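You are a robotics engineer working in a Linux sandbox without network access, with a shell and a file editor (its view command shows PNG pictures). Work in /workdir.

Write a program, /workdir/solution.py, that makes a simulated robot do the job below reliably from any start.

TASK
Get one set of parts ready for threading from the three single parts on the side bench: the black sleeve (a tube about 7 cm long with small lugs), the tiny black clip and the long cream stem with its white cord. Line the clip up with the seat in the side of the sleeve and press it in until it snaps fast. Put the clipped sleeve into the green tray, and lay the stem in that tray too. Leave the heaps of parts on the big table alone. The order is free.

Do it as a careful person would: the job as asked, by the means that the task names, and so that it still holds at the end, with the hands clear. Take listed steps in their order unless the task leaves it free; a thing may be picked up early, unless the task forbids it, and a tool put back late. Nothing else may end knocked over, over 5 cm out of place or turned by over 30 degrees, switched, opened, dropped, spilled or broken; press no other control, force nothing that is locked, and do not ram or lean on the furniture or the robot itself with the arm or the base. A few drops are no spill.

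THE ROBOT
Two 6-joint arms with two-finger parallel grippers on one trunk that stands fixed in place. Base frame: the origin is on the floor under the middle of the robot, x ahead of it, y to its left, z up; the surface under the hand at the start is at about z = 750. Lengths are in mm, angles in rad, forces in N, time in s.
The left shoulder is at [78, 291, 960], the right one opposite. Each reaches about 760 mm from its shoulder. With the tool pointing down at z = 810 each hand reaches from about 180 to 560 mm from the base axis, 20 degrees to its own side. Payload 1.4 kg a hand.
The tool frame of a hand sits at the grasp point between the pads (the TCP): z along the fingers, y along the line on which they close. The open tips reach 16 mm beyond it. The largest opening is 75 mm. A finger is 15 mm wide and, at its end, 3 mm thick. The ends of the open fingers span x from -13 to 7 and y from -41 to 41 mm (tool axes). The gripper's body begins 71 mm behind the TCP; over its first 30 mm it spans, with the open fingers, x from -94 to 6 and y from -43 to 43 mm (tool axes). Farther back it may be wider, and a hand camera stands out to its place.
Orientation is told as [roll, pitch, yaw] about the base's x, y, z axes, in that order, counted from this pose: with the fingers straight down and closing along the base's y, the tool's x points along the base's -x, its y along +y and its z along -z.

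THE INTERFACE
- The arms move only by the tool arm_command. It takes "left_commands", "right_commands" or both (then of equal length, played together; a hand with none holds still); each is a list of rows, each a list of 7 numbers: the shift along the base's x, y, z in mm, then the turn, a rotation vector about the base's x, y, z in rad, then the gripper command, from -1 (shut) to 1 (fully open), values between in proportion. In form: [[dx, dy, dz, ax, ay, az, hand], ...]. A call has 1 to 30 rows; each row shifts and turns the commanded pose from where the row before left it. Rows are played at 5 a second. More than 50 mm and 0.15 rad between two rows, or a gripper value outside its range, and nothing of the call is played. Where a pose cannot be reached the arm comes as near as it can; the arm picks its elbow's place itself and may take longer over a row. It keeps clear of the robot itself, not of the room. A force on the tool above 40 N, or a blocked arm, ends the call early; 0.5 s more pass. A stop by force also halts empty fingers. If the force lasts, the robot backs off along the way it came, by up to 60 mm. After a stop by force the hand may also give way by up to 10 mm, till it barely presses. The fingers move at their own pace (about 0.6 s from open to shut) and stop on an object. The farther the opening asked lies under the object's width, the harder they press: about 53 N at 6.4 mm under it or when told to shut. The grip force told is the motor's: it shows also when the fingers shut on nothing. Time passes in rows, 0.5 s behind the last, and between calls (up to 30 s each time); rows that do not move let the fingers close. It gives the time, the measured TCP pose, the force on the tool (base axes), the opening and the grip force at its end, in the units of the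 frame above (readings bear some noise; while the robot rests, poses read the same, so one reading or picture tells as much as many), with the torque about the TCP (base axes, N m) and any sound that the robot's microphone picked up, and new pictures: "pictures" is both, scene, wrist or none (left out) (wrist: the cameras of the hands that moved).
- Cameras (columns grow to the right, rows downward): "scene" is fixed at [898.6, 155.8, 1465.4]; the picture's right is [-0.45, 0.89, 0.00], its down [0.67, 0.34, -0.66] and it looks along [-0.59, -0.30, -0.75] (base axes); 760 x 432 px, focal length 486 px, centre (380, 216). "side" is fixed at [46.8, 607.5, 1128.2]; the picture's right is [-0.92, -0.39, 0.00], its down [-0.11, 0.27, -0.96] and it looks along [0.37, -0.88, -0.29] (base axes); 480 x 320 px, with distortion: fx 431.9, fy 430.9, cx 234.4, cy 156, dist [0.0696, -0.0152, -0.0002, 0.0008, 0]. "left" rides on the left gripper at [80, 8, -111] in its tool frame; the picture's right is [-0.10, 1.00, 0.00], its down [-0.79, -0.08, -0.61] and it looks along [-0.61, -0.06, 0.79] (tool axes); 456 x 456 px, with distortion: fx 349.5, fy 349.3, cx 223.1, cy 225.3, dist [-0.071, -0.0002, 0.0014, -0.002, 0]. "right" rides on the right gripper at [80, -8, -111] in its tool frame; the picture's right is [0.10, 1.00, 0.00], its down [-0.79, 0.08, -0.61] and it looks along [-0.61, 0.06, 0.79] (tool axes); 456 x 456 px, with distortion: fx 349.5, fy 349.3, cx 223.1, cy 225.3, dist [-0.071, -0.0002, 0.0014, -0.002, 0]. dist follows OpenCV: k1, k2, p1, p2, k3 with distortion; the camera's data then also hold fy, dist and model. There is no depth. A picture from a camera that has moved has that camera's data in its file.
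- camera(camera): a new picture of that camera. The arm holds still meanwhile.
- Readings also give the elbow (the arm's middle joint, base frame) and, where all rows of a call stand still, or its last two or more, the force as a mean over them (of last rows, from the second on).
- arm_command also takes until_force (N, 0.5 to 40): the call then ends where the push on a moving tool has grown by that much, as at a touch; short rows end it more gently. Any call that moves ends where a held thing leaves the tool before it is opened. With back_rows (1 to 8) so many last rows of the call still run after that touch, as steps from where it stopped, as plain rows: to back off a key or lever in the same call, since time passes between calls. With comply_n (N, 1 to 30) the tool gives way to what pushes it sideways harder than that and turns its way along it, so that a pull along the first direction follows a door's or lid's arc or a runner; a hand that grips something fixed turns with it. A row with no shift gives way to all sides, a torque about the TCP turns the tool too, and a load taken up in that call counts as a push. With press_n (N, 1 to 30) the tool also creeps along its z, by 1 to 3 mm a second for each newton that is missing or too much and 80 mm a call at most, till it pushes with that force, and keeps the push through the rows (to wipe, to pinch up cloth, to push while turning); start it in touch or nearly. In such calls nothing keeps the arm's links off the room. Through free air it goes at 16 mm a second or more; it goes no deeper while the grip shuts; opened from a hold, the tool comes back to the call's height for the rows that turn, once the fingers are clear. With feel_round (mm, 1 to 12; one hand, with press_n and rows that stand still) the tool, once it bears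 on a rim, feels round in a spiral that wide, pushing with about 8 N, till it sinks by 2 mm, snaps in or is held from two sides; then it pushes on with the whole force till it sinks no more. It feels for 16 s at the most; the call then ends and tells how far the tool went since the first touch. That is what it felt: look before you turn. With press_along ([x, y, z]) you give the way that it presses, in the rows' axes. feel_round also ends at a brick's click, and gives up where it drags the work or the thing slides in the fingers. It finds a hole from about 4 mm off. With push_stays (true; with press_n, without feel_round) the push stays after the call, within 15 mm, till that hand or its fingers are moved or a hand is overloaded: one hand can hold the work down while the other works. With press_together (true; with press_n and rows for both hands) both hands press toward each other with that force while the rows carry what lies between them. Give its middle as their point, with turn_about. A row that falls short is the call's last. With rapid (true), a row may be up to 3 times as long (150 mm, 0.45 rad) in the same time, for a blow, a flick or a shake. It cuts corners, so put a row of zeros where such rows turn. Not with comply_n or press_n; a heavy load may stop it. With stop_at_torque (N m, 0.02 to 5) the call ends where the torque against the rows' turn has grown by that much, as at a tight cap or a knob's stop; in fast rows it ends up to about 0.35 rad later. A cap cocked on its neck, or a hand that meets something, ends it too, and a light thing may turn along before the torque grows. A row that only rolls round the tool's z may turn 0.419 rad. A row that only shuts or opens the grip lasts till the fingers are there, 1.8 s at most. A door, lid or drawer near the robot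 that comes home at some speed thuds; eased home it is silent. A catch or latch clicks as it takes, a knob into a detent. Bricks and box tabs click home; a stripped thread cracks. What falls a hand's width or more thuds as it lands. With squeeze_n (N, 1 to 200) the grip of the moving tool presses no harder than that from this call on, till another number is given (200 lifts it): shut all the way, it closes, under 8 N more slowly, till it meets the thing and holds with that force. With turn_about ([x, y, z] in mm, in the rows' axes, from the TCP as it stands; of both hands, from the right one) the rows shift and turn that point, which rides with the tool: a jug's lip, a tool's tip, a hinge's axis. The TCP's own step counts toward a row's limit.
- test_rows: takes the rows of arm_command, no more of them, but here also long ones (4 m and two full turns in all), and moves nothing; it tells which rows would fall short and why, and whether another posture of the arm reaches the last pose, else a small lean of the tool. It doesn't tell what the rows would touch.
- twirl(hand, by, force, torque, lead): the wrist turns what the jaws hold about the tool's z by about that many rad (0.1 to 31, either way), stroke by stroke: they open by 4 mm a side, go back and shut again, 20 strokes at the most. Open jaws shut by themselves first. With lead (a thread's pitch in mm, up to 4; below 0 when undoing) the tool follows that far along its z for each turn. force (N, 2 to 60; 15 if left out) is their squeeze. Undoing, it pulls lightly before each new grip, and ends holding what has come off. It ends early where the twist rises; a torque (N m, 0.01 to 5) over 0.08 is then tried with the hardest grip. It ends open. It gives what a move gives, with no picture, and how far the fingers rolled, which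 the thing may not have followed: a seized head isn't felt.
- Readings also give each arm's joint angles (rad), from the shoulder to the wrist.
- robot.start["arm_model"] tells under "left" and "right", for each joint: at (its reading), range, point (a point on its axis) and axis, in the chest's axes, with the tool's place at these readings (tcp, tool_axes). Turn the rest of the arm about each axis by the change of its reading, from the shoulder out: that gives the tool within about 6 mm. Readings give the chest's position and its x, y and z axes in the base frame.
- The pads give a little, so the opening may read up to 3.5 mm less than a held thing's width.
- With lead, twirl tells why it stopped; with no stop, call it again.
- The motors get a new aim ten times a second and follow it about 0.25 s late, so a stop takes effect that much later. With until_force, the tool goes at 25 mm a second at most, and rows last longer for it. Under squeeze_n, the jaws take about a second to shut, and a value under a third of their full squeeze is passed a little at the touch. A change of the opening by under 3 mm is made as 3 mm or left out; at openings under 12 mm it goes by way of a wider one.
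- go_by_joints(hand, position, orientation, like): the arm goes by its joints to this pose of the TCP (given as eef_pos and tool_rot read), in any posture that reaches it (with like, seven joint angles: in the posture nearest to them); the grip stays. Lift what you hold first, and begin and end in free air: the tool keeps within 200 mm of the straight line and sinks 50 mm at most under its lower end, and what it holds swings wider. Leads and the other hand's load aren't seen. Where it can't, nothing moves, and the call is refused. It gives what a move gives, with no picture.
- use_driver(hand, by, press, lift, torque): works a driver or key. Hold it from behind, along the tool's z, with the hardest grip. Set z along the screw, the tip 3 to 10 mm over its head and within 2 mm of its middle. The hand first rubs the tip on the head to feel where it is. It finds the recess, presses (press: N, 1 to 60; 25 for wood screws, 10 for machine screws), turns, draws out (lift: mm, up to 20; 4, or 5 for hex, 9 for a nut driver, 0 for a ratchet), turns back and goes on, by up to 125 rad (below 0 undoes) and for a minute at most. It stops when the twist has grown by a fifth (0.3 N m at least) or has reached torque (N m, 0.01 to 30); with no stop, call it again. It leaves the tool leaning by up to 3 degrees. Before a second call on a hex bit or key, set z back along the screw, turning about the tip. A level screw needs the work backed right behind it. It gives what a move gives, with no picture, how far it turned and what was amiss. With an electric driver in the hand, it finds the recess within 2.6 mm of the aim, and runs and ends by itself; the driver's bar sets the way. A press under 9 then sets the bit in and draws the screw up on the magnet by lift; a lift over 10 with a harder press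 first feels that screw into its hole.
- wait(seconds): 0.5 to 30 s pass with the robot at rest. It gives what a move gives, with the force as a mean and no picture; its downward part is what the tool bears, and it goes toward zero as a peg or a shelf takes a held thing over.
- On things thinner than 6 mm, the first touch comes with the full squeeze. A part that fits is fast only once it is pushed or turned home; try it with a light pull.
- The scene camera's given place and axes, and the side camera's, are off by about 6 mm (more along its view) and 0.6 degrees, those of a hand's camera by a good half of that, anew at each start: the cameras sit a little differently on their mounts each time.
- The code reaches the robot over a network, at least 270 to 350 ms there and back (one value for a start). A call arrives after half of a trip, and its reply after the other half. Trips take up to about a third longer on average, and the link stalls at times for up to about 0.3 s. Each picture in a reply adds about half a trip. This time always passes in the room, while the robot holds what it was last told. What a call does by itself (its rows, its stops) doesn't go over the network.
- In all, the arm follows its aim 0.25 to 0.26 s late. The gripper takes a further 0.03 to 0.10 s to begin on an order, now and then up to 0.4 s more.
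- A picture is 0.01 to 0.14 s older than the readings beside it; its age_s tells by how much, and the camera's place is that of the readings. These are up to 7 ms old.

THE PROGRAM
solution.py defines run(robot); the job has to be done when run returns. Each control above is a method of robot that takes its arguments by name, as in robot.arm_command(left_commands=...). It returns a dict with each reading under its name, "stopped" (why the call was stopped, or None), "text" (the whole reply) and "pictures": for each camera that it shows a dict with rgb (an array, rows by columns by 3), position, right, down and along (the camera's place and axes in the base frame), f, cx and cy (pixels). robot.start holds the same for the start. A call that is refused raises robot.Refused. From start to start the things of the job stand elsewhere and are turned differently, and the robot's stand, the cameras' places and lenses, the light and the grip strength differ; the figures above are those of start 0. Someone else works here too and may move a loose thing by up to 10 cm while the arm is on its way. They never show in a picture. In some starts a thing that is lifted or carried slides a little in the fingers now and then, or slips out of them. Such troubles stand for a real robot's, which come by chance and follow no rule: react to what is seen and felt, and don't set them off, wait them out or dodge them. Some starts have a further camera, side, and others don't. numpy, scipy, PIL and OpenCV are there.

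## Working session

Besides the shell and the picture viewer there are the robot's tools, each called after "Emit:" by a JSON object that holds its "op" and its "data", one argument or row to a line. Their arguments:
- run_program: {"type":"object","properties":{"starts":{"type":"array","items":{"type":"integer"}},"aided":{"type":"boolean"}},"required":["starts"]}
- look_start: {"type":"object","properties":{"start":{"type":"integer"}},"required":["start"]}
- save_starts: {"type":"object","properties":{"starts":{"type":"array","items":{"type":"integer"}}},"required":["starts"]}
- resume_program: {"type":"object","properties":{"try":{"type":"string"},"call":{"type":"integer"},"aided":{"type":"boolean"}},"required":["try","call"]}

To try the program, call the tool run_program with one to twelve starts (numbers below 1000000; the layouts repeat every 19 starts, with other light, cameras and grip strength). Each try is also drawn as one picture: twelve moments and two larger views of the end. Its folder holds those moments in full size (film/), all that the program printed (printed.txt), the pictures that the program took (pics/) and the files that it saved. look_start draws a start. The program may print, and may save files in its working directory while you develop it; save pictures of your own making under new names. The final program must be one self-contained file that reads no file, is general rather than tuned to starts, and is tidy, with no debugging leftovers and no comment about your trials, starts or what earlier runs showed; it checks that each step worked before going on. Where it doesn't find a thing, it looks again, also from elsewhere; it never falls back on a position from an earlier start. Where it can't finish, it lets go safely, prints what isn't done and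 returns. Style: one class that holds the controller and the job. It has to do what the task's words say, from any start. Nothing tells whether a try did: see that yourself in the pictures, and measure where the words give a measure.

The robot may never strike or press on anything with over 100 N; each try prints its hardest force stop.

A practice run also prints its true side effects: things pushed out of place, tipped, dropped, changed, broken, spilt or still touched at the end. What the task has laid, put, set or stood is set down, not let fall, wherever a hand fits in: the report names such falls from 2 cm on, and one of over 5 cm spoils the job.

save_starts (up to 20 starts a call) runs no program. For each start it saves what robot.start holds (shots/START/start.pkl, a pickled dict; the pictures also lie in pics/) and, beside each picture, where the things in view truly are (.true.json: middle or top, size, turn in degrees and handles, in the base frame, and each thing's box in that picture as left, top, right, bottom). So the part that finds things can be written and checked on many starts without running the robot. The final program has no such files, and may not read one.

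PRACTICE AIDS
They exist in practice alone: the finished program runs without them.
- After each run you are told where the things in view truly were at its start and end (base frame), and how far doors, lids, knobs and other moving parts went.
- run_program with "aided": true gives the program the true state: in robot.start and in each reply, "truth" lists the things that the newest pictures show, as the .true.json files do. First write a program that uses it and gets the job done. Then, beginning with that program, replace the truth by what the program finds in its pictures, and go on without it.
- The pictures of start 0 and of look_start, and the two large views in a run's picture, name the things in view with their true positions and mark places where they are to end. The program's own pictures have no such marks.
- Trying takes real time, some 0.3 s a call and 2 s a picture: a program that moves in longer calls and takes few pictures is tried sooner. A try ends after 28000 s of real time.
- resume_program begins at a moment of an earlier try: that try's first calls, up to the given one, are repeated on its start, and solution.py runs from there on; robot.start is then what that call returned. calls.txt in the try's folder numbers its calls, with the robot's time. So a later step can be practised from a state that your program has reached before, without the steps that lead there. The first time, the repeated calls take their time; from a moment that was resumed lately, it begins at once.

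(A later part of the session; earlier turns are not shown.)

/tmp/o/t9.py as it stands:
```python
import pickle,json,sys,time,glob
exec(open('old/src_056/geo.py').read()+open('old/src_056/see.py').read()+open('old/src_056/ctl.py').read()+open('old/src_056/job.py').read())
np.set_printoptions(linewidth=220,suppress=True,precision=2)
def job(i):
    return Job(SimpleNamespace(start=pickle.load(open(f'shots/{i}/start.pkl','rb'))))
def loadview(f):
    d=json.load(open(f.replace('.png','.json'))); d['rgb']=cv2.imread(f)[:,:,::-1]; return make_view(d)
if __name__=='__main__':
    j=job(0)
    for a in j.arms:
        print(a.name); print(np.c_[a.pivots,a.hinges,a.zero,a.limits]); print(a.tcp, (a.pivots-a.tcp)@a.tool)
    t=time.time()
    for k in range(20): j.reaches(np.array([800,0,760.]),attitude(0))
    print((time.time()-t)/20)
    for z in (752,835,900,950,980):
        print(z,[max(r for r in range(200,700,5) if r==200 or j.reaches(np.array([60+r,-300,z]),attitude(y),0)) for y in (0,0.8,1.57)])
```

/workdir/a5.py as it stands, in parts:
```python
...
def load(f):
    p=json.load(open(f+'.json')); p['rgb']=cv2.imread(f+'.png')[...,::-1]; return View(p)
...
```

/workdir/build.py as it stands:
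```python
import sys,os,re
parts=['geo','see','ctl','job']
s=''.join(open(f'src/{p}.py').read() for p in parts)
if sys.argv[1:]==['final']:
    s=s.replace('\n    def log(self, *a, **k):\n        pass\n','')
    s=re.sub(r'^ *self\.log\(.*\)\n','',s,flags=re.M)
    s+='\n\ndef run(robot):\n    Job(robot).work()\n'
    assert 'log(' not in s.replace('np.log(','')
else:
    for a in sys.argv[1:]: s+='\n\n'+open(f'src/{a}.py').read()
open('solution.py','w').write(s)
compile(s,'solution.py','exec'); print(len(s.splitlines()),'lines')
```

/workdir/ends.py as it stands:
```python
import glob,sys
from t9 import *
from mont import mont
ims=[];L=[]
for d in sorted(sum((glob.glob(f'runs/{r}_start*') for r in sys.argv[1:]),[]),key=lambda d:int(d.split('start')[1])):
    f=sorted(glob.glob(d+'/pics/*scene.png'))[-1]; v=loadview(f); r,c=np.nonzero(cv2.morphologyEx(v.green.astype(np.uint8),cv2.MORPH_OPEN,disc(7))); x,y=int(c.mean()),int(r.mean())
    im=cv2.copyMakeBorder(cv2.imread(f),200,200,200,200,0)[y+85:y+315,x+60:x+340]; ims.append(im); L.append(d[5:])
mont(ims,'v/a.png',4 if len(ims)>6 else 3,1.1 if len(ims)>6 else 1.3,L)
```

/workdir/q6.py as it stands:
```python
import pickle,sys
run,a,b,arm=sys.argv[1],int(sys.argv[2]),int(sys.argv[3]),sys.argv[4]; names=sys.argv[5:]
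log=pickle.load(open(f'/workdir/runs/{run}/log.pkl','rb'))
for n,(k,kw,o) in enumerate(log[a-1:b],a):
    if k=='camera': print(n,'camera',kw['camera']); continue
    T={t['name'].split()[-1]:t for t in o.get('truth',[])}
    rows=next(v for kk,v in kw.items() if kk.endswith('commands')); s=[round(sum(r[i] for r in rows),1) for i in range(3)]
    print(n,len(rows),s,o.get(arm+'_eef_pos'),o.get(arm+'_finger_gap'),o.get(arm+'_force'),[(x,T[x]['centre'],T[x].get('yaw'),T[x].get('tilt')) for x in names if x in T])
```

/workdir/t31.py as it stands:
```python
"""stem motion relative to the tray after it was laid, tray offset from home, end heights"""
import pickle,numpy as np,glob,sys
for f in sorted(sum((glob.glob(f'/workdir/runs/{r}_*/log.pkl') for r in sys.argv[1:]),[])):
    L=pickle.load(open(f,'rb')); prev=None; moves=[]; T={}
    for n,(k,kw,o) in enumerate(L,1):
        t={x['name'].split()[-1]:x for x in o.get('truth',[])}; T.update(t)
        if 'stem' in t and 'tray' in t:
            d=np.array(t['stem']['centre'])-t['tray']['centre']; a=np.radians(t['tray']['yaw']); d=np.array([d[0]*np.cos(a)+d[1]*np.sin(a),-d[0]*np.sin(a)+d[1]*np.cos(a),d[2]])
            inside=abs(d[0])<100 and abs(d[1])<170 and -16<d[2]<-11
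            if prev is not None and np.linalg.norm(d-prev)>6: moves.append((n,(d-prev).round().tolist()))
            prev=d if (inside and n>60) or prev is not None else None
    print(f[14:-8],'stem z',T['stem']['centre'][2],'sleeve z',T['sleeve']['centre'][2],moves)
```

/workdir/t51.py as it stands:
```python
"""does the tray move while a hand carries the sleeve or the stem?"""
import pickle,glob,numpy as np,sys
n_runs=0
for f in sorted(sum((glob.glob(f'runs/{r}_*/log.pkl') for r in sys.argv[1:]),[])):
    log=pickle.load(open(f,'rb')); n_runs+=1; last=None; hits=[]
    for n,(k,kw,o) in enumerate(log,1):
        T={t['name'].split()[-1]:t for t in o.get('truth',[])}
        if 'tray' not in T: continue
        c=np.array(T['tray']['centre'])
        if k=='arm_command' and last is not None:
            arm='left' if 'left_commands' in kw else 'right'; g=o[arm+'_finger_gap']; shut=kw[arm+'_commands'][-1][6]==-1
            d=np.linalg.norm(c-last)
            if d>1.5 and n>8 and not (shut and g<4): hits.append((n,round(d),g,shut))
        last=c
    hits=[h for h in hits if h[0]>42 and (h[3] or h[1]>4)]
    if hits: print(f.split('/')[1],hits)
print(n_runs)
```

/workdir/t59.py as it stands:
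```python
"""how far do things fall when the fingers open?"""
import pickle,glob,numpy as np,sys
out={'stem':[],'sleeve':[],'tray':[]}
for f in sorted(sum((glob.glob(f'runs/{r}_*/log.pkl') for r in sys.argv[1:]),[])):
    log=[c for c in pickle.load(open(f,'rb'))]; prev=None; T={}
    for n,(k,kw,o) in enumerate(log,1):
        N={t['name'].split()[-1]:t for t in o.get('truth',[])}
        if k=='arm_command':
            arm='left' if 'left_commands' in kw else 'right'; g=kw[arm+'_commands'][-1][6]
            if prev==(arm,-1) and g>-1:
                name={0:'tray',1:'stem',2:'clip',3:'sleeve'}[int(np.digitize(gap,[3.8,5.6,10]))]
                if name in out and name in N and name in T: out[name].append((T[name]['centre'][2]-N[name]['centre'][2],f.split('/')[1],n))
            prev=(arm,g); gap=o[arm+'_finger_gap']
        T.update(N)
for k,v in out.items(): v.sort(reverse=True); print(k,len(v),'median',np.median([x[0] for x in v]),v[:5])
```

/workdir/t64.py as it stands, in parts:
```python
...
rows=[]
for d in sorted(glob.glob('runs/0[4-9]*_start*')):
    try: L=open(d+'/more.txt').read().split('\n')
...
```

```bash
cd /workdir && sed -i "s#glob.glob('runs/0\[4-9\]\*_start\*')#sum((glob.glob(f'runs/{r}_start*') for r in sys.argv[1:]),[])#" t64.py && python3 t64.py 079; grep -h "after open" runs/079*/more.txt; python3 ends.py 079; python3 t31.py 079; python3 t51.py 079; python3 t59.py 079; mkdir -p old/src_079 && cp src/*.py old/src_079/
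```

```text
12
hold dz [0.5 0.5 0.7 1.  1.1 1.2 1.2 1.2 1.2] dxy [0.4 0.6 0.9 1.  1.  1.1]
open dz [-1.1 -0.6 -0.   0.   0.   0.4  0.4  0.4  0.4] dxy [0.3 0.5 0.8 0.8 0.8 0.8]
clip lift Counter({np.float64(0.0): 11, np.float64(1.0): 1})
hold cmd z [ 7.5  8.1  9.5 10.8 11.4 12.4 12.5]
079_start182 144 r [0.7 0.6 1.2] [-0.7 -0.2 -1.1] 0.0 [ 3.   3.5 11.1] [ 1.6  2.4 28.1] [ -1.4  -2.6 -35. ] [-2.6 -2.1 20.2]
079_start334 140 r [0.3 0.7 1.2] [ 0.2 -0.1 -0.2] 0.0 [ 3.2  3.4 12.3] [ 3.7  4.  29.7] [ -3.8  -4.2 -37.2] [-0.4 -0.3 20.8]
079_start332 145 r [ 0.5 -0.3  1.2] [0. 0. 0.] 1.0 [2.6 3.6 7.5] [ 4.2  5.5 25. ] [ -3.8  -5.5 -32.3] [ 0.4  0.7 22.3]
079_start318 155 l [0.2 0.2 1.1] [0.1 0.  0.4] 0.0 [ 3.7 -3.6  9.5] [ 3.8 -5.4 25.3] [ -3.4   5.6 -31.4] [-1.5 -0.8 18.7]
079_start330 147 r [0.8 0.7 1.1] [-0.2 -0.2  0.2] 0.0 [ 3.5  4.3 11.3] [ 4.3  4.5 30. ] [ -4.7  -4.3 -36.7] [ 0.  -1.4 21.7]
079_start335 149 l [0.  0.  1.1] [-0.1 -0.4 -0.1] 0.0 [ 4.2 -0.8 10.7] [ 6.7 -1.5 28.2] [ -6.4   0.9 -34.7] [ 0.8  0.1 20.4]
079_start327 154 l [-0.1 -0.3  0.9] [ 0.2 -0.2  0. ] 0.0 [ 4.8 -1.8 11.7] [ 6.6 -2.4 29. ] [ -6.3   2.5 -36. ] [-0.1 -0.1 20.4]
079_start329 196 r [ 0.1 -0.2  0.8] [0.8 0.1 0. ] 0.0 [2.8 4.2 8.6] [ 3.5  5.4 23.4] [ -4.1  -5.1 -30.6] [ 0.4 -0.5 19.1]
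079_start328 168 l [-0.1  0.5  0.7] [ 0.1 -0.1  0. ] 0.0 [ 4.  -2.8 11. ] [ 5.9 -2.9 26.7] [ -6.    3.2 -32.9] [ 0.7  0.6 18.3]
079_start333 152 r [-0.3  0.3  0.7] [ 0.2 -0.1  0. ] 0.0 [1.8 5.  9.9] [ 2.2  5.8 26.2] [ -1.8  -5.6 -33.1] [-0.6 -1.1 19.9]
079_start311 134 r [-0.1  0.2  0.5] [0.8 0.2 0.4] 0.0 [ 3.5  3.  12.5] [ 5.2  4.3 28.5] [ -5.6  -4.1 -35.2] [ 0.9  0.1 18.5]
079_start331 150 l [0.2 0.4 0.5] [ 0.3 -0.3  0. ] 0.0 [ 4.7 -0.2  9.5] [ 6.9 -0.5 26.2] [ -6.8  -0.1 -33.1] [ 0.6  0.4 20.5]
[144] r after open | true [ 2.7  0.9 10. ] dy180 t0,0 S381,-16
[134] r after open | true [ 2.2 -0.4 10. ] dy-1 t0,0 S366,-20
[155] l after open | true [ 2.2 -0.6 10. ] dy180 t0,0 S332,80
[154] l after open | true [ 2.2  0.5 10. ] dy181 t0,0 S433,132
[168] l after open | true [ 2.2 -0.  10. ] dy181 t0,0 S394,141
[196] r after open | true [ 2.   0.2 10. ] dy180 t0,0 S257,-53
[147] r after open | true [ 1.4  0.2 10. ] dy0 t0,0 S368,-19
[150] l after open | true [ 2.   0.4 10. ] dy0 t0,0 S401,204
[145] r after open | true [ 2.7  0.9 10. ] dy1 t0,0 S287,-89
[152] r after open | true [ 1.4 -0.2 10. ] dy179 t0,0 S265,-4
[140] r after open | true [ 2.7  0.9 10. ] dy180 t0,0 S381,-16
[149] l after open | true [ 2.  -0.2 10. ] dy182 t0,0 S420,151
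079_start182 stem z 759.0 sleeve z 762.0 []
079_start311 stem z 759.0 sleeve z 762.0 []
079_start318 stem z 759.0 sleeve z 762.0 []
079_start327 stem z 759.0 sleeve z 763.0 []
079_start328 stem z 759.0 sleeve z 762.0 []
079_start329 stem z 758.0 sleeve z 762.0 []
079_start330 stem z 758.0 sleeve z 762.0 [(80, [9.0, 2.0, -1.0])]
079_start331 stem z 759.0 sleeve z 762.0 []
079_start332 stem z 759.0 sleeve z 762.0 []
079_start333 stem z 759.0 sleeve z 763.0 []
079_start334 stem z 758.0 sleeve z 762.0 [(80, [-16.0, -2.0, -2.0])]
079_start335 stem z 759.0 sleeve z 762.0 []
079_start332 [(70, 7, 25.7, False)]
12
stem 12 median 0.0 [(3.0, '079_start182', 64), (2.0, '079_start327', 70), (1.0, '079_start333', 67), (1.0, '079_start331', 68), (1.0, '079_start318', 69)]
sleeve 13 median 2.0 [(5.0, '079_start335', 198), (5.0, '079_start331', 202), (5.0, '079_start327', 201), (3.0, '079_start330', 197), (3.0, '079_start329', 247)]
tray 24 median 1.0 [(3.0, '079_start335', 28), (3.0, '079_start334', 28), (2.0, '079_start333', 94), (2.0, '079_start333', 27), (2.0, '079_start331', 28)]
```

View /workdir/v/a.png

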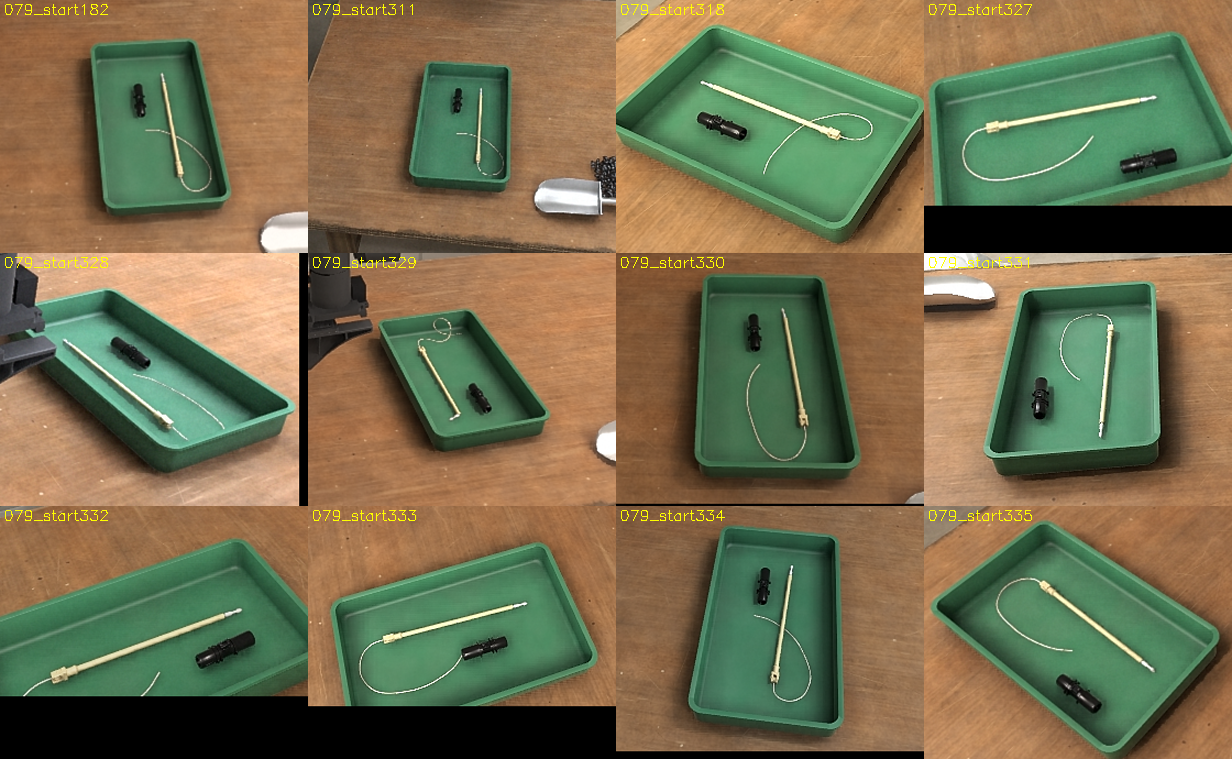

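Emit:
{"op": "run_program", "data": {
  "starts": [336,337,338,339,340,341,342,343,344,345,346,347],
  "aided": true
}}

```text
start 336: the program ran to its end; ended at 271 s after 176 calls; force stops 0; side effects: none; picture: runs/080_start336/film.png
truly, at the start (base frame, mm): spare black sleeve middle [384.0, 51.0, 758.0], turned -85.0 degrees; green tray middle [525.0, -173.0, 776.0], turned 2.0 degrees; spare stem middle [389.0, -74.0, 754.0], turned 10.0 degrees; stem's tied cord middle [289.0, -191.0, 752.0]
truly, at the end (base frame, mm): spare black sleeve middle [528.0, -226.0, 762.0], turned -86.0 degrees; green tray middle [501.0, -269.0, 772.0], turned 1.0 degrees; spare stem middle [467.0, -270.0, 759.0], turned 87.0 degrees; white tip middle [473.0, -156.0, 757.0], turned to -1.2 degrees (shut 0.0, open 90.0); stem's tied cord middle [505.0, -346.0, 756.0]; loose clip middle [529.0, -228.0, 771.0], turned 93.0 degrees
truly, parts that move: white tip turns from 0 (shut) to 90 (open) degrees: -1.2 at the start, -76.7 to -0.1 on the way, -1.2 at the end
  [5] MOVED tray [525.0, -173.0, 776.0] [512.0, -227.0, 776.0]
  [6] MOVED tray [512.0, -227.0, 776.0] [499.0, -269.0, 772.0]
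Setback: the tray has been moved.
   at [13]
  [131] heard: snap
Done.

start 337: the program ran to its end; ended at 316 s after 212 calls; force stops 0; side effects: none; picture: runs/080_start337/film.png
truly, at the start (base frame, mm): spare black sleeve middle [332.0, 80.0, 758.0], turned -102.0 degrees; green tray middle [525.0, -173.0, 776.0], turned 2.0 degrees; spare stem middle [389.0, -74.0, 754.0], turned 10.0 degrees; stem's tied cord middle [289.0, -191.0, 752.0]; loose clip middle [280.0, 70.0, 752.0], turned 180.0 degrees
truly, at the end (base frame, mm): spare black sleeve middle [546.0, -267.0, 762.0], turned -90.0 degrees; green tray middle [522.0, -185.0, 772.0], turned 0.0 degrees; spare stem middle [502.0, -194.0, 758.0], turned 97.0 degrees; loose clip middle [546.0, -269.0, 771.0], turned 93.0 degrees; stem's tied cord middle [556.0, -276.0, 755.0]; white tip middle [491.0, -80.0, 757.0], turned to 13.1 degrees (shut 0.0, open 90.0)
truly, parts that move: white tip turns from 0 (shut) to 90 (open) degrees: -1.2 at the start, -78.2 to 13.1 on the way, 13.1 at the end
  [166] heard: snap
Done.

start 338: the program ran to its end; ended at 318 s after 211 calls; force stops 0; side effects: none; picture: runs/080_start338/film.png
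truly, at the start (base frame, mm): spare black sleeve middle [439.0, 100.0, 758.0], turned 50.0 degrees; green tray middle [525.0, -123.0, 776.0], turned 2.0 degrees; spare stem middle [389.0, -24.0, 754.0], turned 10.0 degrees; stem's tied cord middle [289.0, -141.0, 752.0]
truly, at the end (base frame, mm): spare black sleeve middle [576.0, -70.0, 762.0], turned 93.0 degrees; green tray middle [529.0, -135.0, 772.0], turned 0.0 degrees; spare stem middle [495.0, -126.0, 759.0], turned 87.0 degrees; stem's tied cord middle [487.0, -204.0, 756.0]
truly, parts that move: white tip turns from 0 (shut) to 90 (open) degrees: -1.2 at the start, -81.4 to -1.2 on the way, -1.2 at the end
  [170] heard: snap
Done.

start 339: the program ran to its end; ended at 323 s after 203 calls; force stops 0; side effects: none; picture: runs/080_start339/film.png
truly, at the start (base frame, mm): spare black sleeve middle [365.0, 0.0, 758.0], turned -71.0 degrees; green tray middle [623.0, 126.0, 776.0], turned 92.0 degrees; spare stem middle [524.0, -11.0, 754.0], turned 100.0 degrees; loose clip middle [380.0, -120.0, 752.0], turned -90.0 degrees; stem's tied cord middle [641.0, -110.0, 752.0]
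truly, at the end (base frame, mm): spare black sleeve middle [559.0, 104.0, 762.0], turned 2.0 degrees; green tray middle [628.0, 126.0, 772.0], turned 93.0 degrees; spare stem middle [598.0, 155.0, 759.0], turned -177.0 degrees; white tip middle [484.0, 149.0, 757.0], turned to -1.2 degrees (shut 0.0, open 90.0); loose clip middle [561.0, 104.0, 771.0], turned 3.0 degrees
truly, parts that move: white tip turns from 0 (shut) to 90 (open) degrees: -1.2 at the start, -74.8 to -1.2 on the way, -1.2 at the end
  [164] heard: snap
Done.

start 340: the program ran to its end; ended at 326 s after 218 calls; force stops 0; side effects: none; picture: runs/080_start340/film.png
truly, at the start (base frame, mm): spare black sleeve middle [316.0, -96.0, 758.0], turned 17.0 degrees; green tray middle [623.0, 125.0, 776.0], turned 92.0 degrees; spare stem middle [524.0, -11.0, 754.0], turned 100.0 degrees; loose clip middle [380.0, -120.0, 752.0], turned -90.0 degrees; stem's tied cord middle [641.0, -111.0, 752.0]
truly, at the end (base frame, mm): spare black sleeve middle [550.0, 108.0, 762.0], turned 2.0 degrees; green tray middle [625.0, 132.0, 772.0], turned 91.0 degrees; spare stem middle [621.0, 167.0, 759.0], turned -175.0 degrees; white tip middle [507.0, 157.0, 757.0], turned to -1.2 degrees (shut 0.0, open 90.0); loose clip middle [552.0, 109.0, 771.0], turned -178.0 degrees
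truly, parts that move: white tip turns from 0 (shut) to 90 (open) degrees: -1.2 at the start, -68.9 to -0.5 on the way, -1.2 at the end
  [168] heard: snap
Done.

start 341: the program ran to its end; ended at 264 s after 174 calls; force stops 0; side effects: none; picture: runs/080_start341/film.png
truly, at the start (base frame, mm): spare black sleeve middle [427.0, 92.0, 758.0], turned -139.0 degrees; green tray middle [525.0, -173.0, 776.0], turned 2.0 degrees; spare stem middle [389.0, -74.0, 754.0], turned 10.0 degrees; loose clip middle [280.0, 70.0, 752.0], turned 180.0 degrees; stem's tied cord middle [289.0, -191.0, 752.0]
truly, at the end (base frame, mm): spare black sleeve middle [522.0, -189.0, 762.0], turned -85.0 degrees; green tray middle [496.0, -267.0, 772.0], turned 2.0 degrees; spare stem middle [472.0, -268.0, 759.0], turned 91.0 degrees; white tip middle [470.0, -153.0, 757.0], turned to -1.2 degrees (shut 0.0, open 90.0); stem's tied cord middle [513.0, -348.0, 756.0]; loose clip middle [522.0, -191.0, 771.0], turned -85.0 degrees
truly, parts that move: white tip turns from 0 (shut) to 90 (open) degrees: -1.2 at the start, -72.3 to -1.2 on the way, -1.2 at the end
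  [5] MOVED tray [525.0, -173.0, 776.0] [507.0, -226.0, 776.0]
  [6] MOVED tray [507.0, -226.0, 776.0] [491.0, -267.0, 772.0]
Setback: the tray has been moved.
   at [14]
  [131] heard: snap
Setback: the sleeve already lies in the tray.
   at [170]
Done.

start 342: the program ran to its end; ended at 357 s after 227 calls; force stops 0; side effects: none; picture: runs/080_start342/film.png
truly, at the start (base frame, mm): spare black sleeve middle [294.0, -32.0, 758.0], turned -39.0 degrees; green tray middle [575.0, -173.0, 776.0], turned 2.0 degrees; spare stem middle [439.0, -74.0, 754.0], turned 10.0 degrees; loose clip middle [330.0, 70.0, 752.0], turned 180.0 degrees; stem's tied cord middle [339.0, -191.0, 752.0]
truly, at the end (base frame, mm): spare black sleeve middle [597.0, -112.0, 762.0], turned 95.0 degrees; green tray middle [571.0, -174.0, 772.0], turned 2.0 degrees; spare stem middle [550.0, -163.0, 759.0], turned 94.0 degrees; stem's tied cord middle [594.0, -252.0, 755.0]
truly, parts that move: white tip turns from 0 (shut) to 90 (open) degrees: -1.2 at the start, -80.6 to -0.6 on the way, -1.2 at the end
  [181] heard: snap
Done.

start 343: the program ran to its end; ended at 326 s after 213 calls; force stops 0; side effects: none; picture: runs/080_start343/film.png
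truly, at the start (base frame, mm): spare black sleeve middle [269.0, 5.0, 758.0], turned 11.0 degrees; green tray middle [525.0, -173.0, 776.0], turned 2.0 degrees; spare stem middle [389.0, -74.0, 754.0], turned 10.0 degrees; loose clip middle [280.0, 70.0, 752.0], turned 180.0 degrees; stem's tied cord middle [289.0, -191.0, 752.0]
truly, at the end (base frame, mm): spare black sleeve middle [575.0, -148.0, 763.0], turned -88.0 degrees; green tray middle [523.0, -172.0, 772.0], turned 2.0 degrees; spare stem middle [493.0, -179.0, 759.0], turned 91.0 degrees; stem's tied cord middle [541.0, -256.0, 756.0]; white tip middle [491.0, -65.0, 757.0], turned to -1.2 degrees (shut 0.0, open 90.0); loose clip middle [580.0, -150.0, 770.0], turned 92.0 degrees
truly, parts that move: white tip turns from 0 (shut) to 90 (open) degrees: -1.2 at the start, -74.6 to -1.2 on the way, -1.2 at the end
  [169] heard: snap
  [206] MOVED sleeve [563.0, -149.0, 767.0] [575.0, -148.0, 763.0]
  [206] MOVED clip [559.0, -151.0, 774.0] [580.0, -150.0, 770.0]
Done.

start 344: the program ran to its end; ended at 307 s after 206 calls; force stops 0; side effects: none; picture: runs/080_start344/film.png
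truly, at the start (base frame, mm): spare black sleeve middle [418.0, 144.0, 758.0], turned -70.0 degrees; green tray middle [525.0, -123.0, 776.0], turned 2.0 degrees; spare stem middle [389.0, -24.0, 754.0], turned 10.0 degrees; stem's tied cord middle [289.0, -141.0, 752.0]; loose clip middle [280.0, 120.0, 752.0], turned 180.0 degrees
truly, at the end (base frame, mm): spare black sleeve middle [551.0, -56.0, 762.0], turned -91.0 degrees; green tray middle [524.0, -127.0, 772.0], turned 2.0 degrees; spare stem middle [498.0, -126.0, 759.0], turned 91.0 degrees; stem's tied cord middle [531.0, -198.0, 755.0]
truly, parts that move: white tip turns from 0 (shut) to 90 (open) degrees: -1.2 at the start, -75.8 to -1.2 on the way, -1.3 at the end
  [168] heard: snap
Done.

start 345: the program ran to its end; ended at 311 s after 200 calls; force stops 0; side effects: none; picture: runs/080_start345/film.png
truly, at the start (base frame, mm): spare black sleeve middle [334.0, 154.0, 758.0], turned 30.0 degrees; green tray middle [525.0, -123.0, 776.0], turned 2.0 degrees; spare stem middle [389.0, -24.0, 754.0], turned 10.0 degrees; stem's tied cord middle [289.0, -141.0, 752.0]
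truly, at the end (base frame, mm): spare black sleeve middle [581.0, -60.0, 762.0], turned -89.0 degrees; green tray middle [527.0, -129.0, 772.0], turned 1.0 degrees; spare stem middle [504.0, -129.0, 758.0], turned 90.0 degrees; stem's tied cord middle [543.0, -212.0, 756.0]
truly, parts that move: white tip turns from 0 (shut) to 90 (open) degrees: -1.2 at the start, -90 to -1.2 on the way, -1.3 at the end
  [162] heard: snap
Done.

start 346: the program ran to its end; ended at 304 s after 207 calls; force stops 0; side effects: none; picture: runs/080_start346/film.png
truly, at the start (base frame, mm): spare black sleeve middle [432.0, 133.0, 758.0], turned 14.0 degrees; green tray middle [575.0, -123.0, 776.0], turned 2.0 degrees; spare stem middle [439.0, -24.0, 754.0], turned 10.0 degrees; loose clip middle [330.0, 120.0, 752.0], turned 180.0 degrees; stem's tied cord middle [339.0, -141.0, 752.0]
truly, at the end (base frame, mm): spare black sleeve middle [647.0, -55.0, 762.0], turned -90.0 degrees; green tray middle [581.0, -132.0, 772.0], turned 0.0 degrees; spare stem middle [562.0, -113.0, 759.0], turned 89.0 degrees
truly, parts that move: white tip turns from 0 (shut) to 90 (open) degrees: -1.2 at the start, -90 to -1.2 on the way, -1.2 at the end
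  [165] heard: snap
Done.

start 347: the program ran to its end; ended at 310 s after 207 calls; force stops 0; side effects: none; picture: runs/080_start347/film.png
truly, at the start (base frame, mm): spare black sleeve middle [394.0, 142.0, 758.0], turned -62.0 degrees; green tray middle [525.0, -173.0, 776.0], turned 2.0 degrees; spare stem middle [389.0, -74.0, 754.0], turned 10.0 degrees; loose clip middle [280.0, 70.0, 752.0], turned 180.0 degrees; stem's tied cord middle [289.0, -191.0, 752.0]
truly, at the end (base frame, mm): spare black sleeve middle [571.0, -119.0, 764.0], turned -108.0 degrees; green tray middle [523.0, -177.0, 772.0], turned 1.0 degrees; spare stem middle [534.0, -220.0, 758.0], turned -127.0 degrees; white tip middle [467.0, -313.0, 757.0], turned to 7.6 degrees (shut 0.0, open 90.0); loose clip middle [565.0, -119.0, 759.0], turned 72.0 degrees; stem's tied cord middle [564.0, -117.0, 756.0]
truly, parts that move: white tip turns from 0 (shut) to 90 (open) degrees: -1.2 at the start, -80.4 to 8 on the way, 7.6 at the end
  [169] heard: snap
  [201] MOVED clip [570.0, -120.0, 770.0] [565.0, -119.0, 759.0]
Done.
```

```bash
cd /workdir && grep -v "track\|seat\|recogn\|push\|pick" runs/080_start347/more.txt | cut -c1-170; python3 t31.py 080 | grep -v "\[\]"; python3 t51.py 080; python3 t59.py 080; python3 t64.py 080 | head -4
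```

```text
[3] r search tray 0 [ 539.2 -183.6  755.2    0.     0.     1.6]
[3] r left the stem is not in the tray the clip is not fast in the sleeve the sleeve is not in the tray
[4] r search stem 0 [ 301.1 -106.8  753.5    0.     0.     0.2]
[10] r hand [[-0.12  1.88 -6.11] [ 0.18  2.92 -2.43] [ 1.01  2.06 -4.41]] [ 0.95  2.11 -4.32] [-3.81  3.28  0.32] 0.94
[13] r tray [ 0.  98.5 24.   0.   0. ] [-14.9  -0.5  -0.1   0.    0.   -0. ] [ -20. -100.    0.    0.    0.    0.]
[21] r clasp tray 2.8 [ 427.1 -185.6  774.9]
[36] r search tray 0 [ 524.6 -285.2  747.6    0.     0.     1.6]
[36] r left the stem is not in the tray the tray is not back in its place the clip is not fast in the sleeve the sleeve is not in the tray
[37] r search stem 0 [ 295.7 -107.2  753.5    0.     0.     0.2]
[44] r hand [[ 0.93 -1.01 -0.27] [ 1.26 -0.3   0.3 ] [ 0.97 -0.72 -1.63]] [ 1.35  0.93 -4.85] [ 0.09 -0.02 -0.22] 0.94
[46] r stem [294.6 -84.2 753.5   0.    0.    0.2]
[46] r stem plan [50.  0. -3.  0.  0.]
[55] r clasp stem 5. [343.5 -74.4 750.2]
[64] r walls [-13.   -1.1   0.    0.    0.   -0. ]
[75] r stowed stem True
[78] r search tray 0 [ 523.5 -285.2  749.8    0.     0.     1.6]
[78] r left the tray is not back in its place the clip is not fast in the sleeve the sleeve is not in the tray
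[86] r hand [[ 0.36  0.6  -0.31] [-0.08 -0.43  0.81]] [ 1.49  1.01 -4.6 ] [-0.23  0.05  0.46] 0.94
[89] r tray [ 0.  98.5 24.   0.   0. ] [-15.4  -8.3   0.1   0.    0.   -0. ] [ 15.7 101.6   0.    0.    0.    0. ]
[94] r clasp tray 2.8 [ 409.  -295.8  774.1]
[103] r search tray 0 [ 536.6 -187.9  749.7    0.     0.     1.6]
[103] r left the clip is not fast in the sleeve the sleeve is not in the tray
[104] r search clip 0 [298.7  55.4 752.5   0.    0.    3. ]
[105] r search sleeve 0 [410.8 127.9 758.4   0.    0.    2.1]
[111] l hand [[ 0.26 -0.68  4.19] [-0.37 -0.18  0.23] [ 0.28  0.08  2.72]] [ 0.16 -0.21  2.38] [-0.79  0.81 -0.16] 0.93
[127] l table 751.35
[135] l clasp clip 6.2 [276.1  69.2 753.6]
[137] l in hand -6.40 4.70 2.20 6.2 | true [  10.9 -134.9   19. ] dy242 t1,0 S394,142
[141] l in hand -6.40 4.70 2.20 6.2 | true [12.6 21.6 33. ] dy179 t2,0 S394,142
[153] l after open | true [ 2.2 -0.  10. ] dy181 t0,0 S393,141
  [169] heard: snap
[171] l after press | true [ 2.2 -0.   9. ] dy180 t0,0 S393,141
[174] l search tray 0 [ 536.8 -187.9  749.9    0.     0.     1.6]
[174] l left the sleeve is not in the tray
[175] l search sleeve 0 [409.8 127.3 758.4   0.    0.    2.1]
[178] l sleeve plan [-26.4   0.   -6.    0.3   0. ]
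[188] l clasp sleeve 18.2 [384.2 163.3 753.1]
[194] l walls [-3.4 -6.   0.   0.   0.  -0. ]
  [201] MOVED clip [570.0, -120.0, 770.0] [565.0, -119.0, 759.0]
[204] l stowed sleeve True
[207] l search tray 0 [ 536.8 -188.   750.1    0.     0.     1.6]
[207] l left
080_start337 stem z 758.0 sleeve z 762.0 [(89, [16.0, 1.0, -1.0])]
080_start340 stem z 759.0 sleeve z 762.0 [(90, [6.0, -3.0, 0.0])]
080_start345 stem z 758.0 sleeve z 762.0 [(91, [8.0, -0.0, -1.0])]
080_start347 stem z 758.0 sleeve z 764.0 [(94, [30.0, -16.0, 0.0]), (95, [11.0, -6.0, -2.0])]
080_start338 [(202, 7, 18.3, True)]
080_start340 [(65, 2, 4.7, True)]
080_start341 [(53, 5, 25.7, False)]
080_start345 [(191, 3, 18.2, True)]
080_start346 [(198, 4, 18.2, True), (199, 4, 18.2, True)]
12
stem 12 median 0.0 [(4.0, '080_start346', 70), (2.0, '080_start338', 68), (1.0, '080_start344', 69), (1.0, '080_start343', 69), (1.0, '080_start341', 53)]
sleeve 12 median 4.0 [(5.0, '080_start346', 200), (5.0, '080_start344', 199), (5.0, '080_start338', 204), (4.0, '080_start347', 200), (4.0, '080_start345', 193)]
tray 20 median 1.0 [(5.0, '080_start340', 30), (3.0, '080_start347', 31), (3.0, '080_start345', 28), (3.0, '080_start344', 27), (3.0, '080_start339', 28)]
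12
hold dz [0.3 0.4 0.6 0.9 1.1 1.3 1.4 1.5 1.5] dxy [0.5 0.7 0.9 1.  1.  1.1]
open dz [-0.3 -0.3 -0.2 -0.1  0.1  0.2  0.3  0.4  0.4] dxy [0.3 0.4 1.  1.3 1.6 1.7]
clip lift Counter({np.float64(0.0): 11, np.float64(1.0): 1})
```

View /workdir/runs/080_start347/film.png

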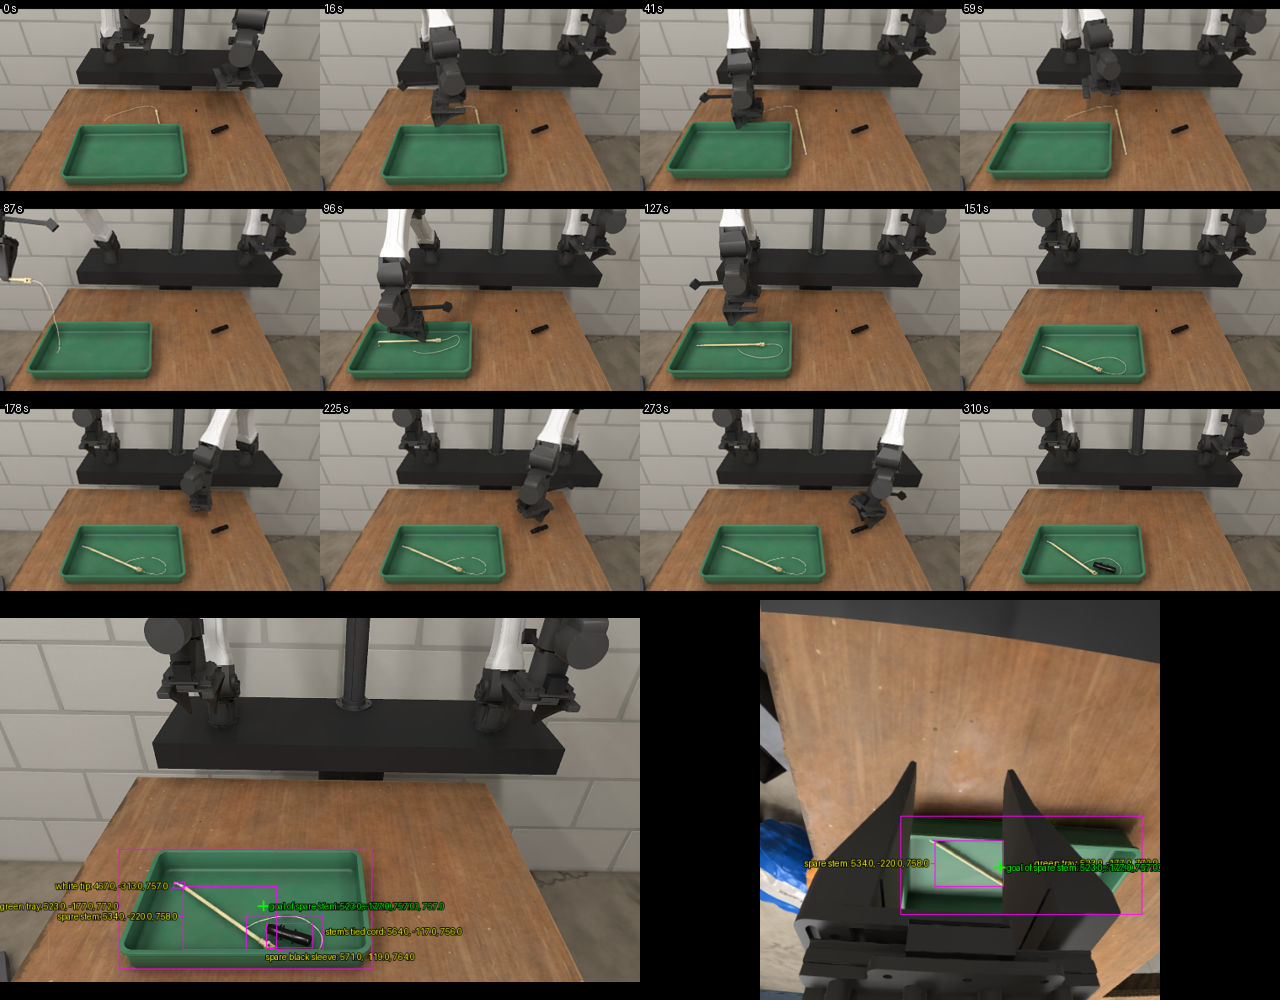

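```bash
cd /workdir && python3 q6.py 080_start347 89 98 right stem tray | cut -c1-230; python3 q6.py 080_start347 195 203 left stem sleeve | cut -c1-230; cat > t67.py <<'E'
import glob,re,sys,numpy as np,pickle
rows=[]
for d in sorted(sum((glob.glob(f'runs/{r}_start*') for r in sys.argv[1:]),[])):
    try: L=open(d+'/more.txt').read().split('\n'); log=pickle.load(open(d+'/log.pkl','rb'))
    except: continue
    stowed=False
    for l in L:
        stowed|='stowed stem' in l
        m=re.match(r'\[(\d+)\] (\w) clasp tray',l)
        if not m or not stowed: continue
        n=int(m[1]); arm={'l':'left','r':'right'}[m[2]]
        def T(k,name):
            for c in log[:k][::-1]:
                for t in c[2].get('truth',[]):
                    if t['name'].endswith(name): return np.r_[t['centre'],t.get('yaw',0),t.get('tilt',0)]
        P=lambda k: np.array(log[k-1][2][arm+'_eef_pos'])
        rel=lambda k: T(k,'stem')[:3]-T(k,'tray')[:3]
        rows.append((np.linalg.norm((rel(n+6)-rel(n-1))[:2]),d[5:],n,T(n,'tray')-T(n-1,'tray'),P(n)-P(n-1),rel(n)-rel(n-1),rel(n+1)-rel(n)))
np.set_printoptions(precision=1,suppress=True,linewidth=200)
print(len(rows),np.percentile([r[0] for r in rows],[50,75,90,95]))
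for r in sorted(rows,key=lambda r:-r[0])[:14]: print(round(r[0]),*r[1:])
print('tray shift at clasp',np.percentile([np.hypot(*r[3][:2]) for r in rows],[25,50,75,90,100]))
E
python3 t67.py 075 076 077 078 079 080
```

```text
89 camera scene
90 4 [0.0, 0.0, 0.0] [433.9, -295.6, 851.2] 44.8 [-0.9, 0.5, 1.3] [('stem', [480.0, -293.0, 759.0], -88.0, 90), ('tray', [508.0, -274.0, 772.0], 2.0, 0)]
91 3 [-20.8, -2.7, -25.6] [410.4, -297.9, 824.4] 44.8 [6.4, 0.1, 0.2] [('stem', [480.0, -293.0, 759.0], -88.0, 90), ('tray', [508.0, -274.0, 772.0], 2.0, 0)]
92 4 [2.6, 0.9, -33.8] [415.4, -296.9, 794.3] 44.8 [0.8, 0.1, 1.7] [('stem', [480.0, -293.0, 759.0], -88.0, 90), ('tray', [508.0, -274.0, 772.0], 2.0, 0)]
93 1 [-2.4, -0.1, -3.7] [412.3, -298.3, 790.7] 44.8 [0.9, -1.0, 0.8] [('stem', [480.0, -293.0, 759.0], -88.0, 90), ('tray', [508.0, -274.0, 772.0], 2.0, 0)]
94 4 [0.0, 0.0, 0.0] [412.7, -297.7, 790.9] 2.8 [-0.7, -0.4, 1.7] [('stem', [510.0, -309.0, 759.0], -105.0, 19), ('tray', [507.0, -275.0, 772.0], 2.0, 0)]
95 11 [16.4, 102.5, 2.9] [427.1, -196.4, 790.9] 2.5 [-4.8, -1.9, -0.2] [('stem', [537.0, -218.0, 758.0], -115.0, 1), ('tray', [523.0, -178.0, 773.0], 1.0, 0)]
96 2 [0.0, 0.0, -6.3] [427.9, -196.0, 790.7] 2.5 [-2.9, -3.0, 2.8] [('stem', [537.0, -218.0, 758.0], -115.0, 1), ('tray', [523.0, -177.0, 772.0], 1.0, 0)]
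97 1 [0.8, 0.4, 6.1] [427.2, -196.2, 791.6] 2.5 [-4.8, -2.2, 1.3] [('stem', [537.0, -218.0, 758.0], -115.0, 0), ('tray', [523.0, -177.0, 773.0], 1.0, 0)]
98 4 [0.0, 0.0, 0.0] [428.6, -195.1, 791.9] 44.5 [-1.9, -1.4, 0.7] [('stem', [537.0, -218.0, 758.0], -115.0, 1), ('tray', [523.0, -177.0, 772.0], 1.0, 0)]
195 1 [-2.2, -5.2, 3.7] [566.0, -80.9, 827.7] 18.2 [-11.0, 11.2, 0.4] [('stem', [537.0, -218.0, 758.0], -115.0, 1), ('sleeve', [570.0, -106.0, 814.0], -89.0, 28)]
196 5 [-1.4, -2.6, -38.1] [566.5, -85.3, 793.4] 18.2 [-1.8, 2.2, 1.6] [('stem', [537.0, -218.0, 758.0], -115.0, 1), ('sleeve', [570.0, -110.0, 779.0], -89.0, 28)]
197 4 [-1.9, 1.8, -17.8] [570.4, -89.0, 784.3] 18.2 [2.0, -0.8, 3.0] [('stem', [536.0, -219.0, 758.0], -120.0, 1), ('sleeve', [575.0, -114.0, 771.0], -89.0, 30)]
198 5 [0.0, 0.0, -19.0] [575.8, -94.3, 782.1] 18.2 [-1.5, 1.2, 5.3] [('stem', [536.0, -222.0, 758.0], -124.0, 1), ('sleeve', [581.0, -120.0, 771.0], -89.0, 32)]
199 2 [5.4, -5.3, 16.8] [576.5, -94.5, 783.1] 18.2 [0.0, 1.3, 1.7] [('stem', [536.0, -221.0, 758.0], -124.0, 1), ('sleeve', [581.0, -120.0, 771.0], -89.0, 32)]
200 4 [0.0, 0.0, 0.0] [578.4, -94.7, 784.3] 31.9 [2.1, -1.0, 2.0] [('stem', [534.0, -221.0, 758.0], -126.0, 5), ('sleeve', [578.0, -119.0, 767.0], -95.0, 70)]
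201 6 [13.3, -8.5, 50.1] [580.1, -95.2, 802.6] 32.2 [9.1, -7.7, -2.9] [('stem', [534.0, -220.0, 758.0], -127.0, 1), ('sleeve', [571.0, -119.0, 764.0], -108.0, 130)]
202 2 [-15.5, 11.7, 25.3] [564.4, -81.8, 829.7] 32.2 [-7.8, 6.4, -1.1] [('stem', [534.0, -220.0, 758.0], -127.0, 1), ('sleeve', [571.0, -119.0, 764.0], -108.0, 130)]
203 4 [0.0, 0.0, 0.0] [565.6, -81.6, 830.9] 50.1 [0.5, 0.1, -0.2] [('stem', [534.0, -220.0, 758.0], -127.0, 1), ('sleeve', [571.0, -119.0, 764.0], -108.0, 130)]
68 [ 1.4  4.1 15.1 18.5]
47 080_start347 94 [-1. -1.  0.  0.  0.] [0.4 0.6 0.2] [ 31. -15.   0.] [11. -6. -2.]
46 078_start325 94 [0. 1. 1. 0. 0.] [1.5 0.3 0.9] [-2.  0. -1.] [0. 1. 1.]
26 077_start314 109 [-4.  0.  0.  0.  0.] [ 0.3 -0.3 -1.2] [33. -6.  8.] [-8.  0. -9.]
20 077_start315 83 [2. 0. 0. 0. 0.] [-1.3  0.4 -1.1] [19.  0.  0.] [1. 0. 0.]
16 076_start301 86 [2. 0. 0. 0. 0.] [ 0.1 -0.1  0.1] [ -6. -13.   0.] [-1. -1.  0.]
16 076_start285 98 [1. 0. 0. 0. 0.] [ 0.6  0.2 -0.6] [-4.  0.  3.] [-11.  -4.  -5.]
15 079_start334 79 [-1.  0.  0.  0.  0.] [-1.1  0.9 -1.7] [0. 0. 0.] [  2. -16.  -2.]
15 080_start337 89 [-2.  0.  0.  0.  0.] [-0.2 -0.4 -0.5] [16.  1. -1.] [0. 0. 0.]
9 079_start330 80 [0. 0. 0. 0. 0.] [-0.9  0.7 -1.3] [-2.  9. -1.] [-1.  0. -1.]
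9 078_start314 108 [-2.  0.  0.  0.  0.] [ 0.8  0.2 -0.4] [-9.  0. -1.] [0. 1. 0.]
8 080_start340 90 [0. 0. 0. 0. 0.] [ 0.  -0.1 -1.4] [3. 6. 0.] [ 0.  1. -1.]
6 080_start345 90 [-1.  0.  0.  0.  0.] [-0.6 -0.3 -1.2] [-1.  0.  0.] [ 8.  0. -1.]
5 080_start346 92 [ 0.  0.  1. -1.  0.] [ 0.   0.3 -0.4] [ 0. -1. -1.] [ 2. -3.  1.]
4 080_start342 96 [1. 0. 1. 0. 0.] [-0.5 -0.1 -0.9] [-1.  0. -1.] [ 3. -3.  1.]
tray shift at clasp [1.  1.  2.  2.2 4. ]
```

```bash
cd /workdir && python3 build.py final && awk 'length>120' solution.py; python3 -m pyflakes solution.py 2>&1 | head; python3 - <<'E'
import ast,collections
src=open('/workdir/solution.py').read(); t=ast.parse(src)
names=collections.Counter()
for n in ast.walk(t):
    if isinstance(n,ast.Name) and isinstance(n.ctx,ast.Load): names[n.id]+=1
    if isinstance(n,ast.Attribute): names[n.attr]+=1
defs=[n.name for n in ast.walk(t) if isinstance(n,(ast.FunctionDef,ast.ClassDef))]+[x.id for n in t.body if isinstance(n,ast.Assign) for tg in n.targets for x in ast.walk(tg) if isinstance(x,ast.Name)]
print('unused',[d for d in defs if not names[d]])
for f in ast.walk(t):
    if isinstance(f,ast.FunctionDef):
        st={n.id for n in ast.walk(f) if isinstance(n,ast.Name) and isinstance(n.ctx,ast.Store)}|{a.arg for a in f.args.args}
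        ld={n.id for n in ast.walk(f) if isinstance(n,ast.Name) and isinstance(n.ctx,ast.Load)}
        u=st-ld-{'_','self'}
        if u: print(f.name,u)
print(sorted(((f.end_lineno-f.lineno+1,f.name) for f in ast.walk(t) if isinstance(f,ast.FunctionDef)),reverse=True)[:8])
E
grep -n -i "truth\|start \|trial\|debug\|open(\|import " solution.py | head -30; grep -n "^class \|^def run" solution.py; grep -n -B3 -A6 "def outlooks" solution.py; tail -28 solution.py
```

```text
1528 lines
python3.13: No module named pyflakes
unused ['run', '__init__']
[(34, 'fit_tilt'), (30, 'pick_clip'), (30, 'line_up'), (30, 'fit_outline'), (30, 'carry_tray'), (26, 'outline'), (25, 'stow_stem'), (24, 'lay_stem')]
6:import collections
7:import contextlib
8:import itertools
9:import re
10:from types import SimpleNamespace
12:import cv2
13:import numpy as np
14:from scipy.ndimage import map_coordinates
15:from scipy.optimize import least_squares
16:from scipy.spatial.transform import Rotation
108:    return np.vstack([start + radius * directions, end + radius * directions])
652:class Setback(Exception):
656:class OutOfReach(Setback):
660:class Job:
1527:def run(robot):
931-            self.arm.measured_at = tip
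932-        self.move(tip, axes)
933-
934:    def outlooks(self):
935-        """Pictures of the bench: first the scene camera's, then the hands' from above."""
936-        self.for_each_arm(self.park)
937-        yield self.overview()
938-        for arm in self.arms:
939-            self.arm, inward = arm, -np.sign(arm.pivots[0][1])
940-            for swing in (1.0, 0.5, 0.0):
            place = len(steps) if self.distance(self.tray_home) > EASY_REACH else 1
            steps.insert(place, (self.return_tray, False, "the tray is not back in its place"))
        return {step: lack for step, done, lack in steps if not done}

    def work(self):
        """Take the steps one by one, each from a fresh look at the bench, and tell what is left undone."""
        tries = collections.Counter()
        for _ in range(MOST_ROUNDS):
            try:
                self.find_tray()
                steps = [step for step in self.left_to_do()
                         if tries[step] < MOST_TRIES and (step != self.stow_sleeve or self.clip_is_fast())]
                if not steps:
                    break
                tries[steps[0]] += 1
                steps[0]()
                self.set_caution(0)
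            except (Setback, self.robot.Refused, *FAILED_FITS) as setback:
                print(f"Setback: {setback}.")
                if isinstance(setback, OutOfReach):
                    self.arm.caution += 15
                self.let_go()
        lacks = self.left_to_do().values()
        print(f"Not done: {'; '.join(lacks)}." if lacks else "Done.")


def run(robot):
    Job(robot).work()
```

```bash
cd /workdir && python3 build.py dev x6
```

```text
1607 lines
```

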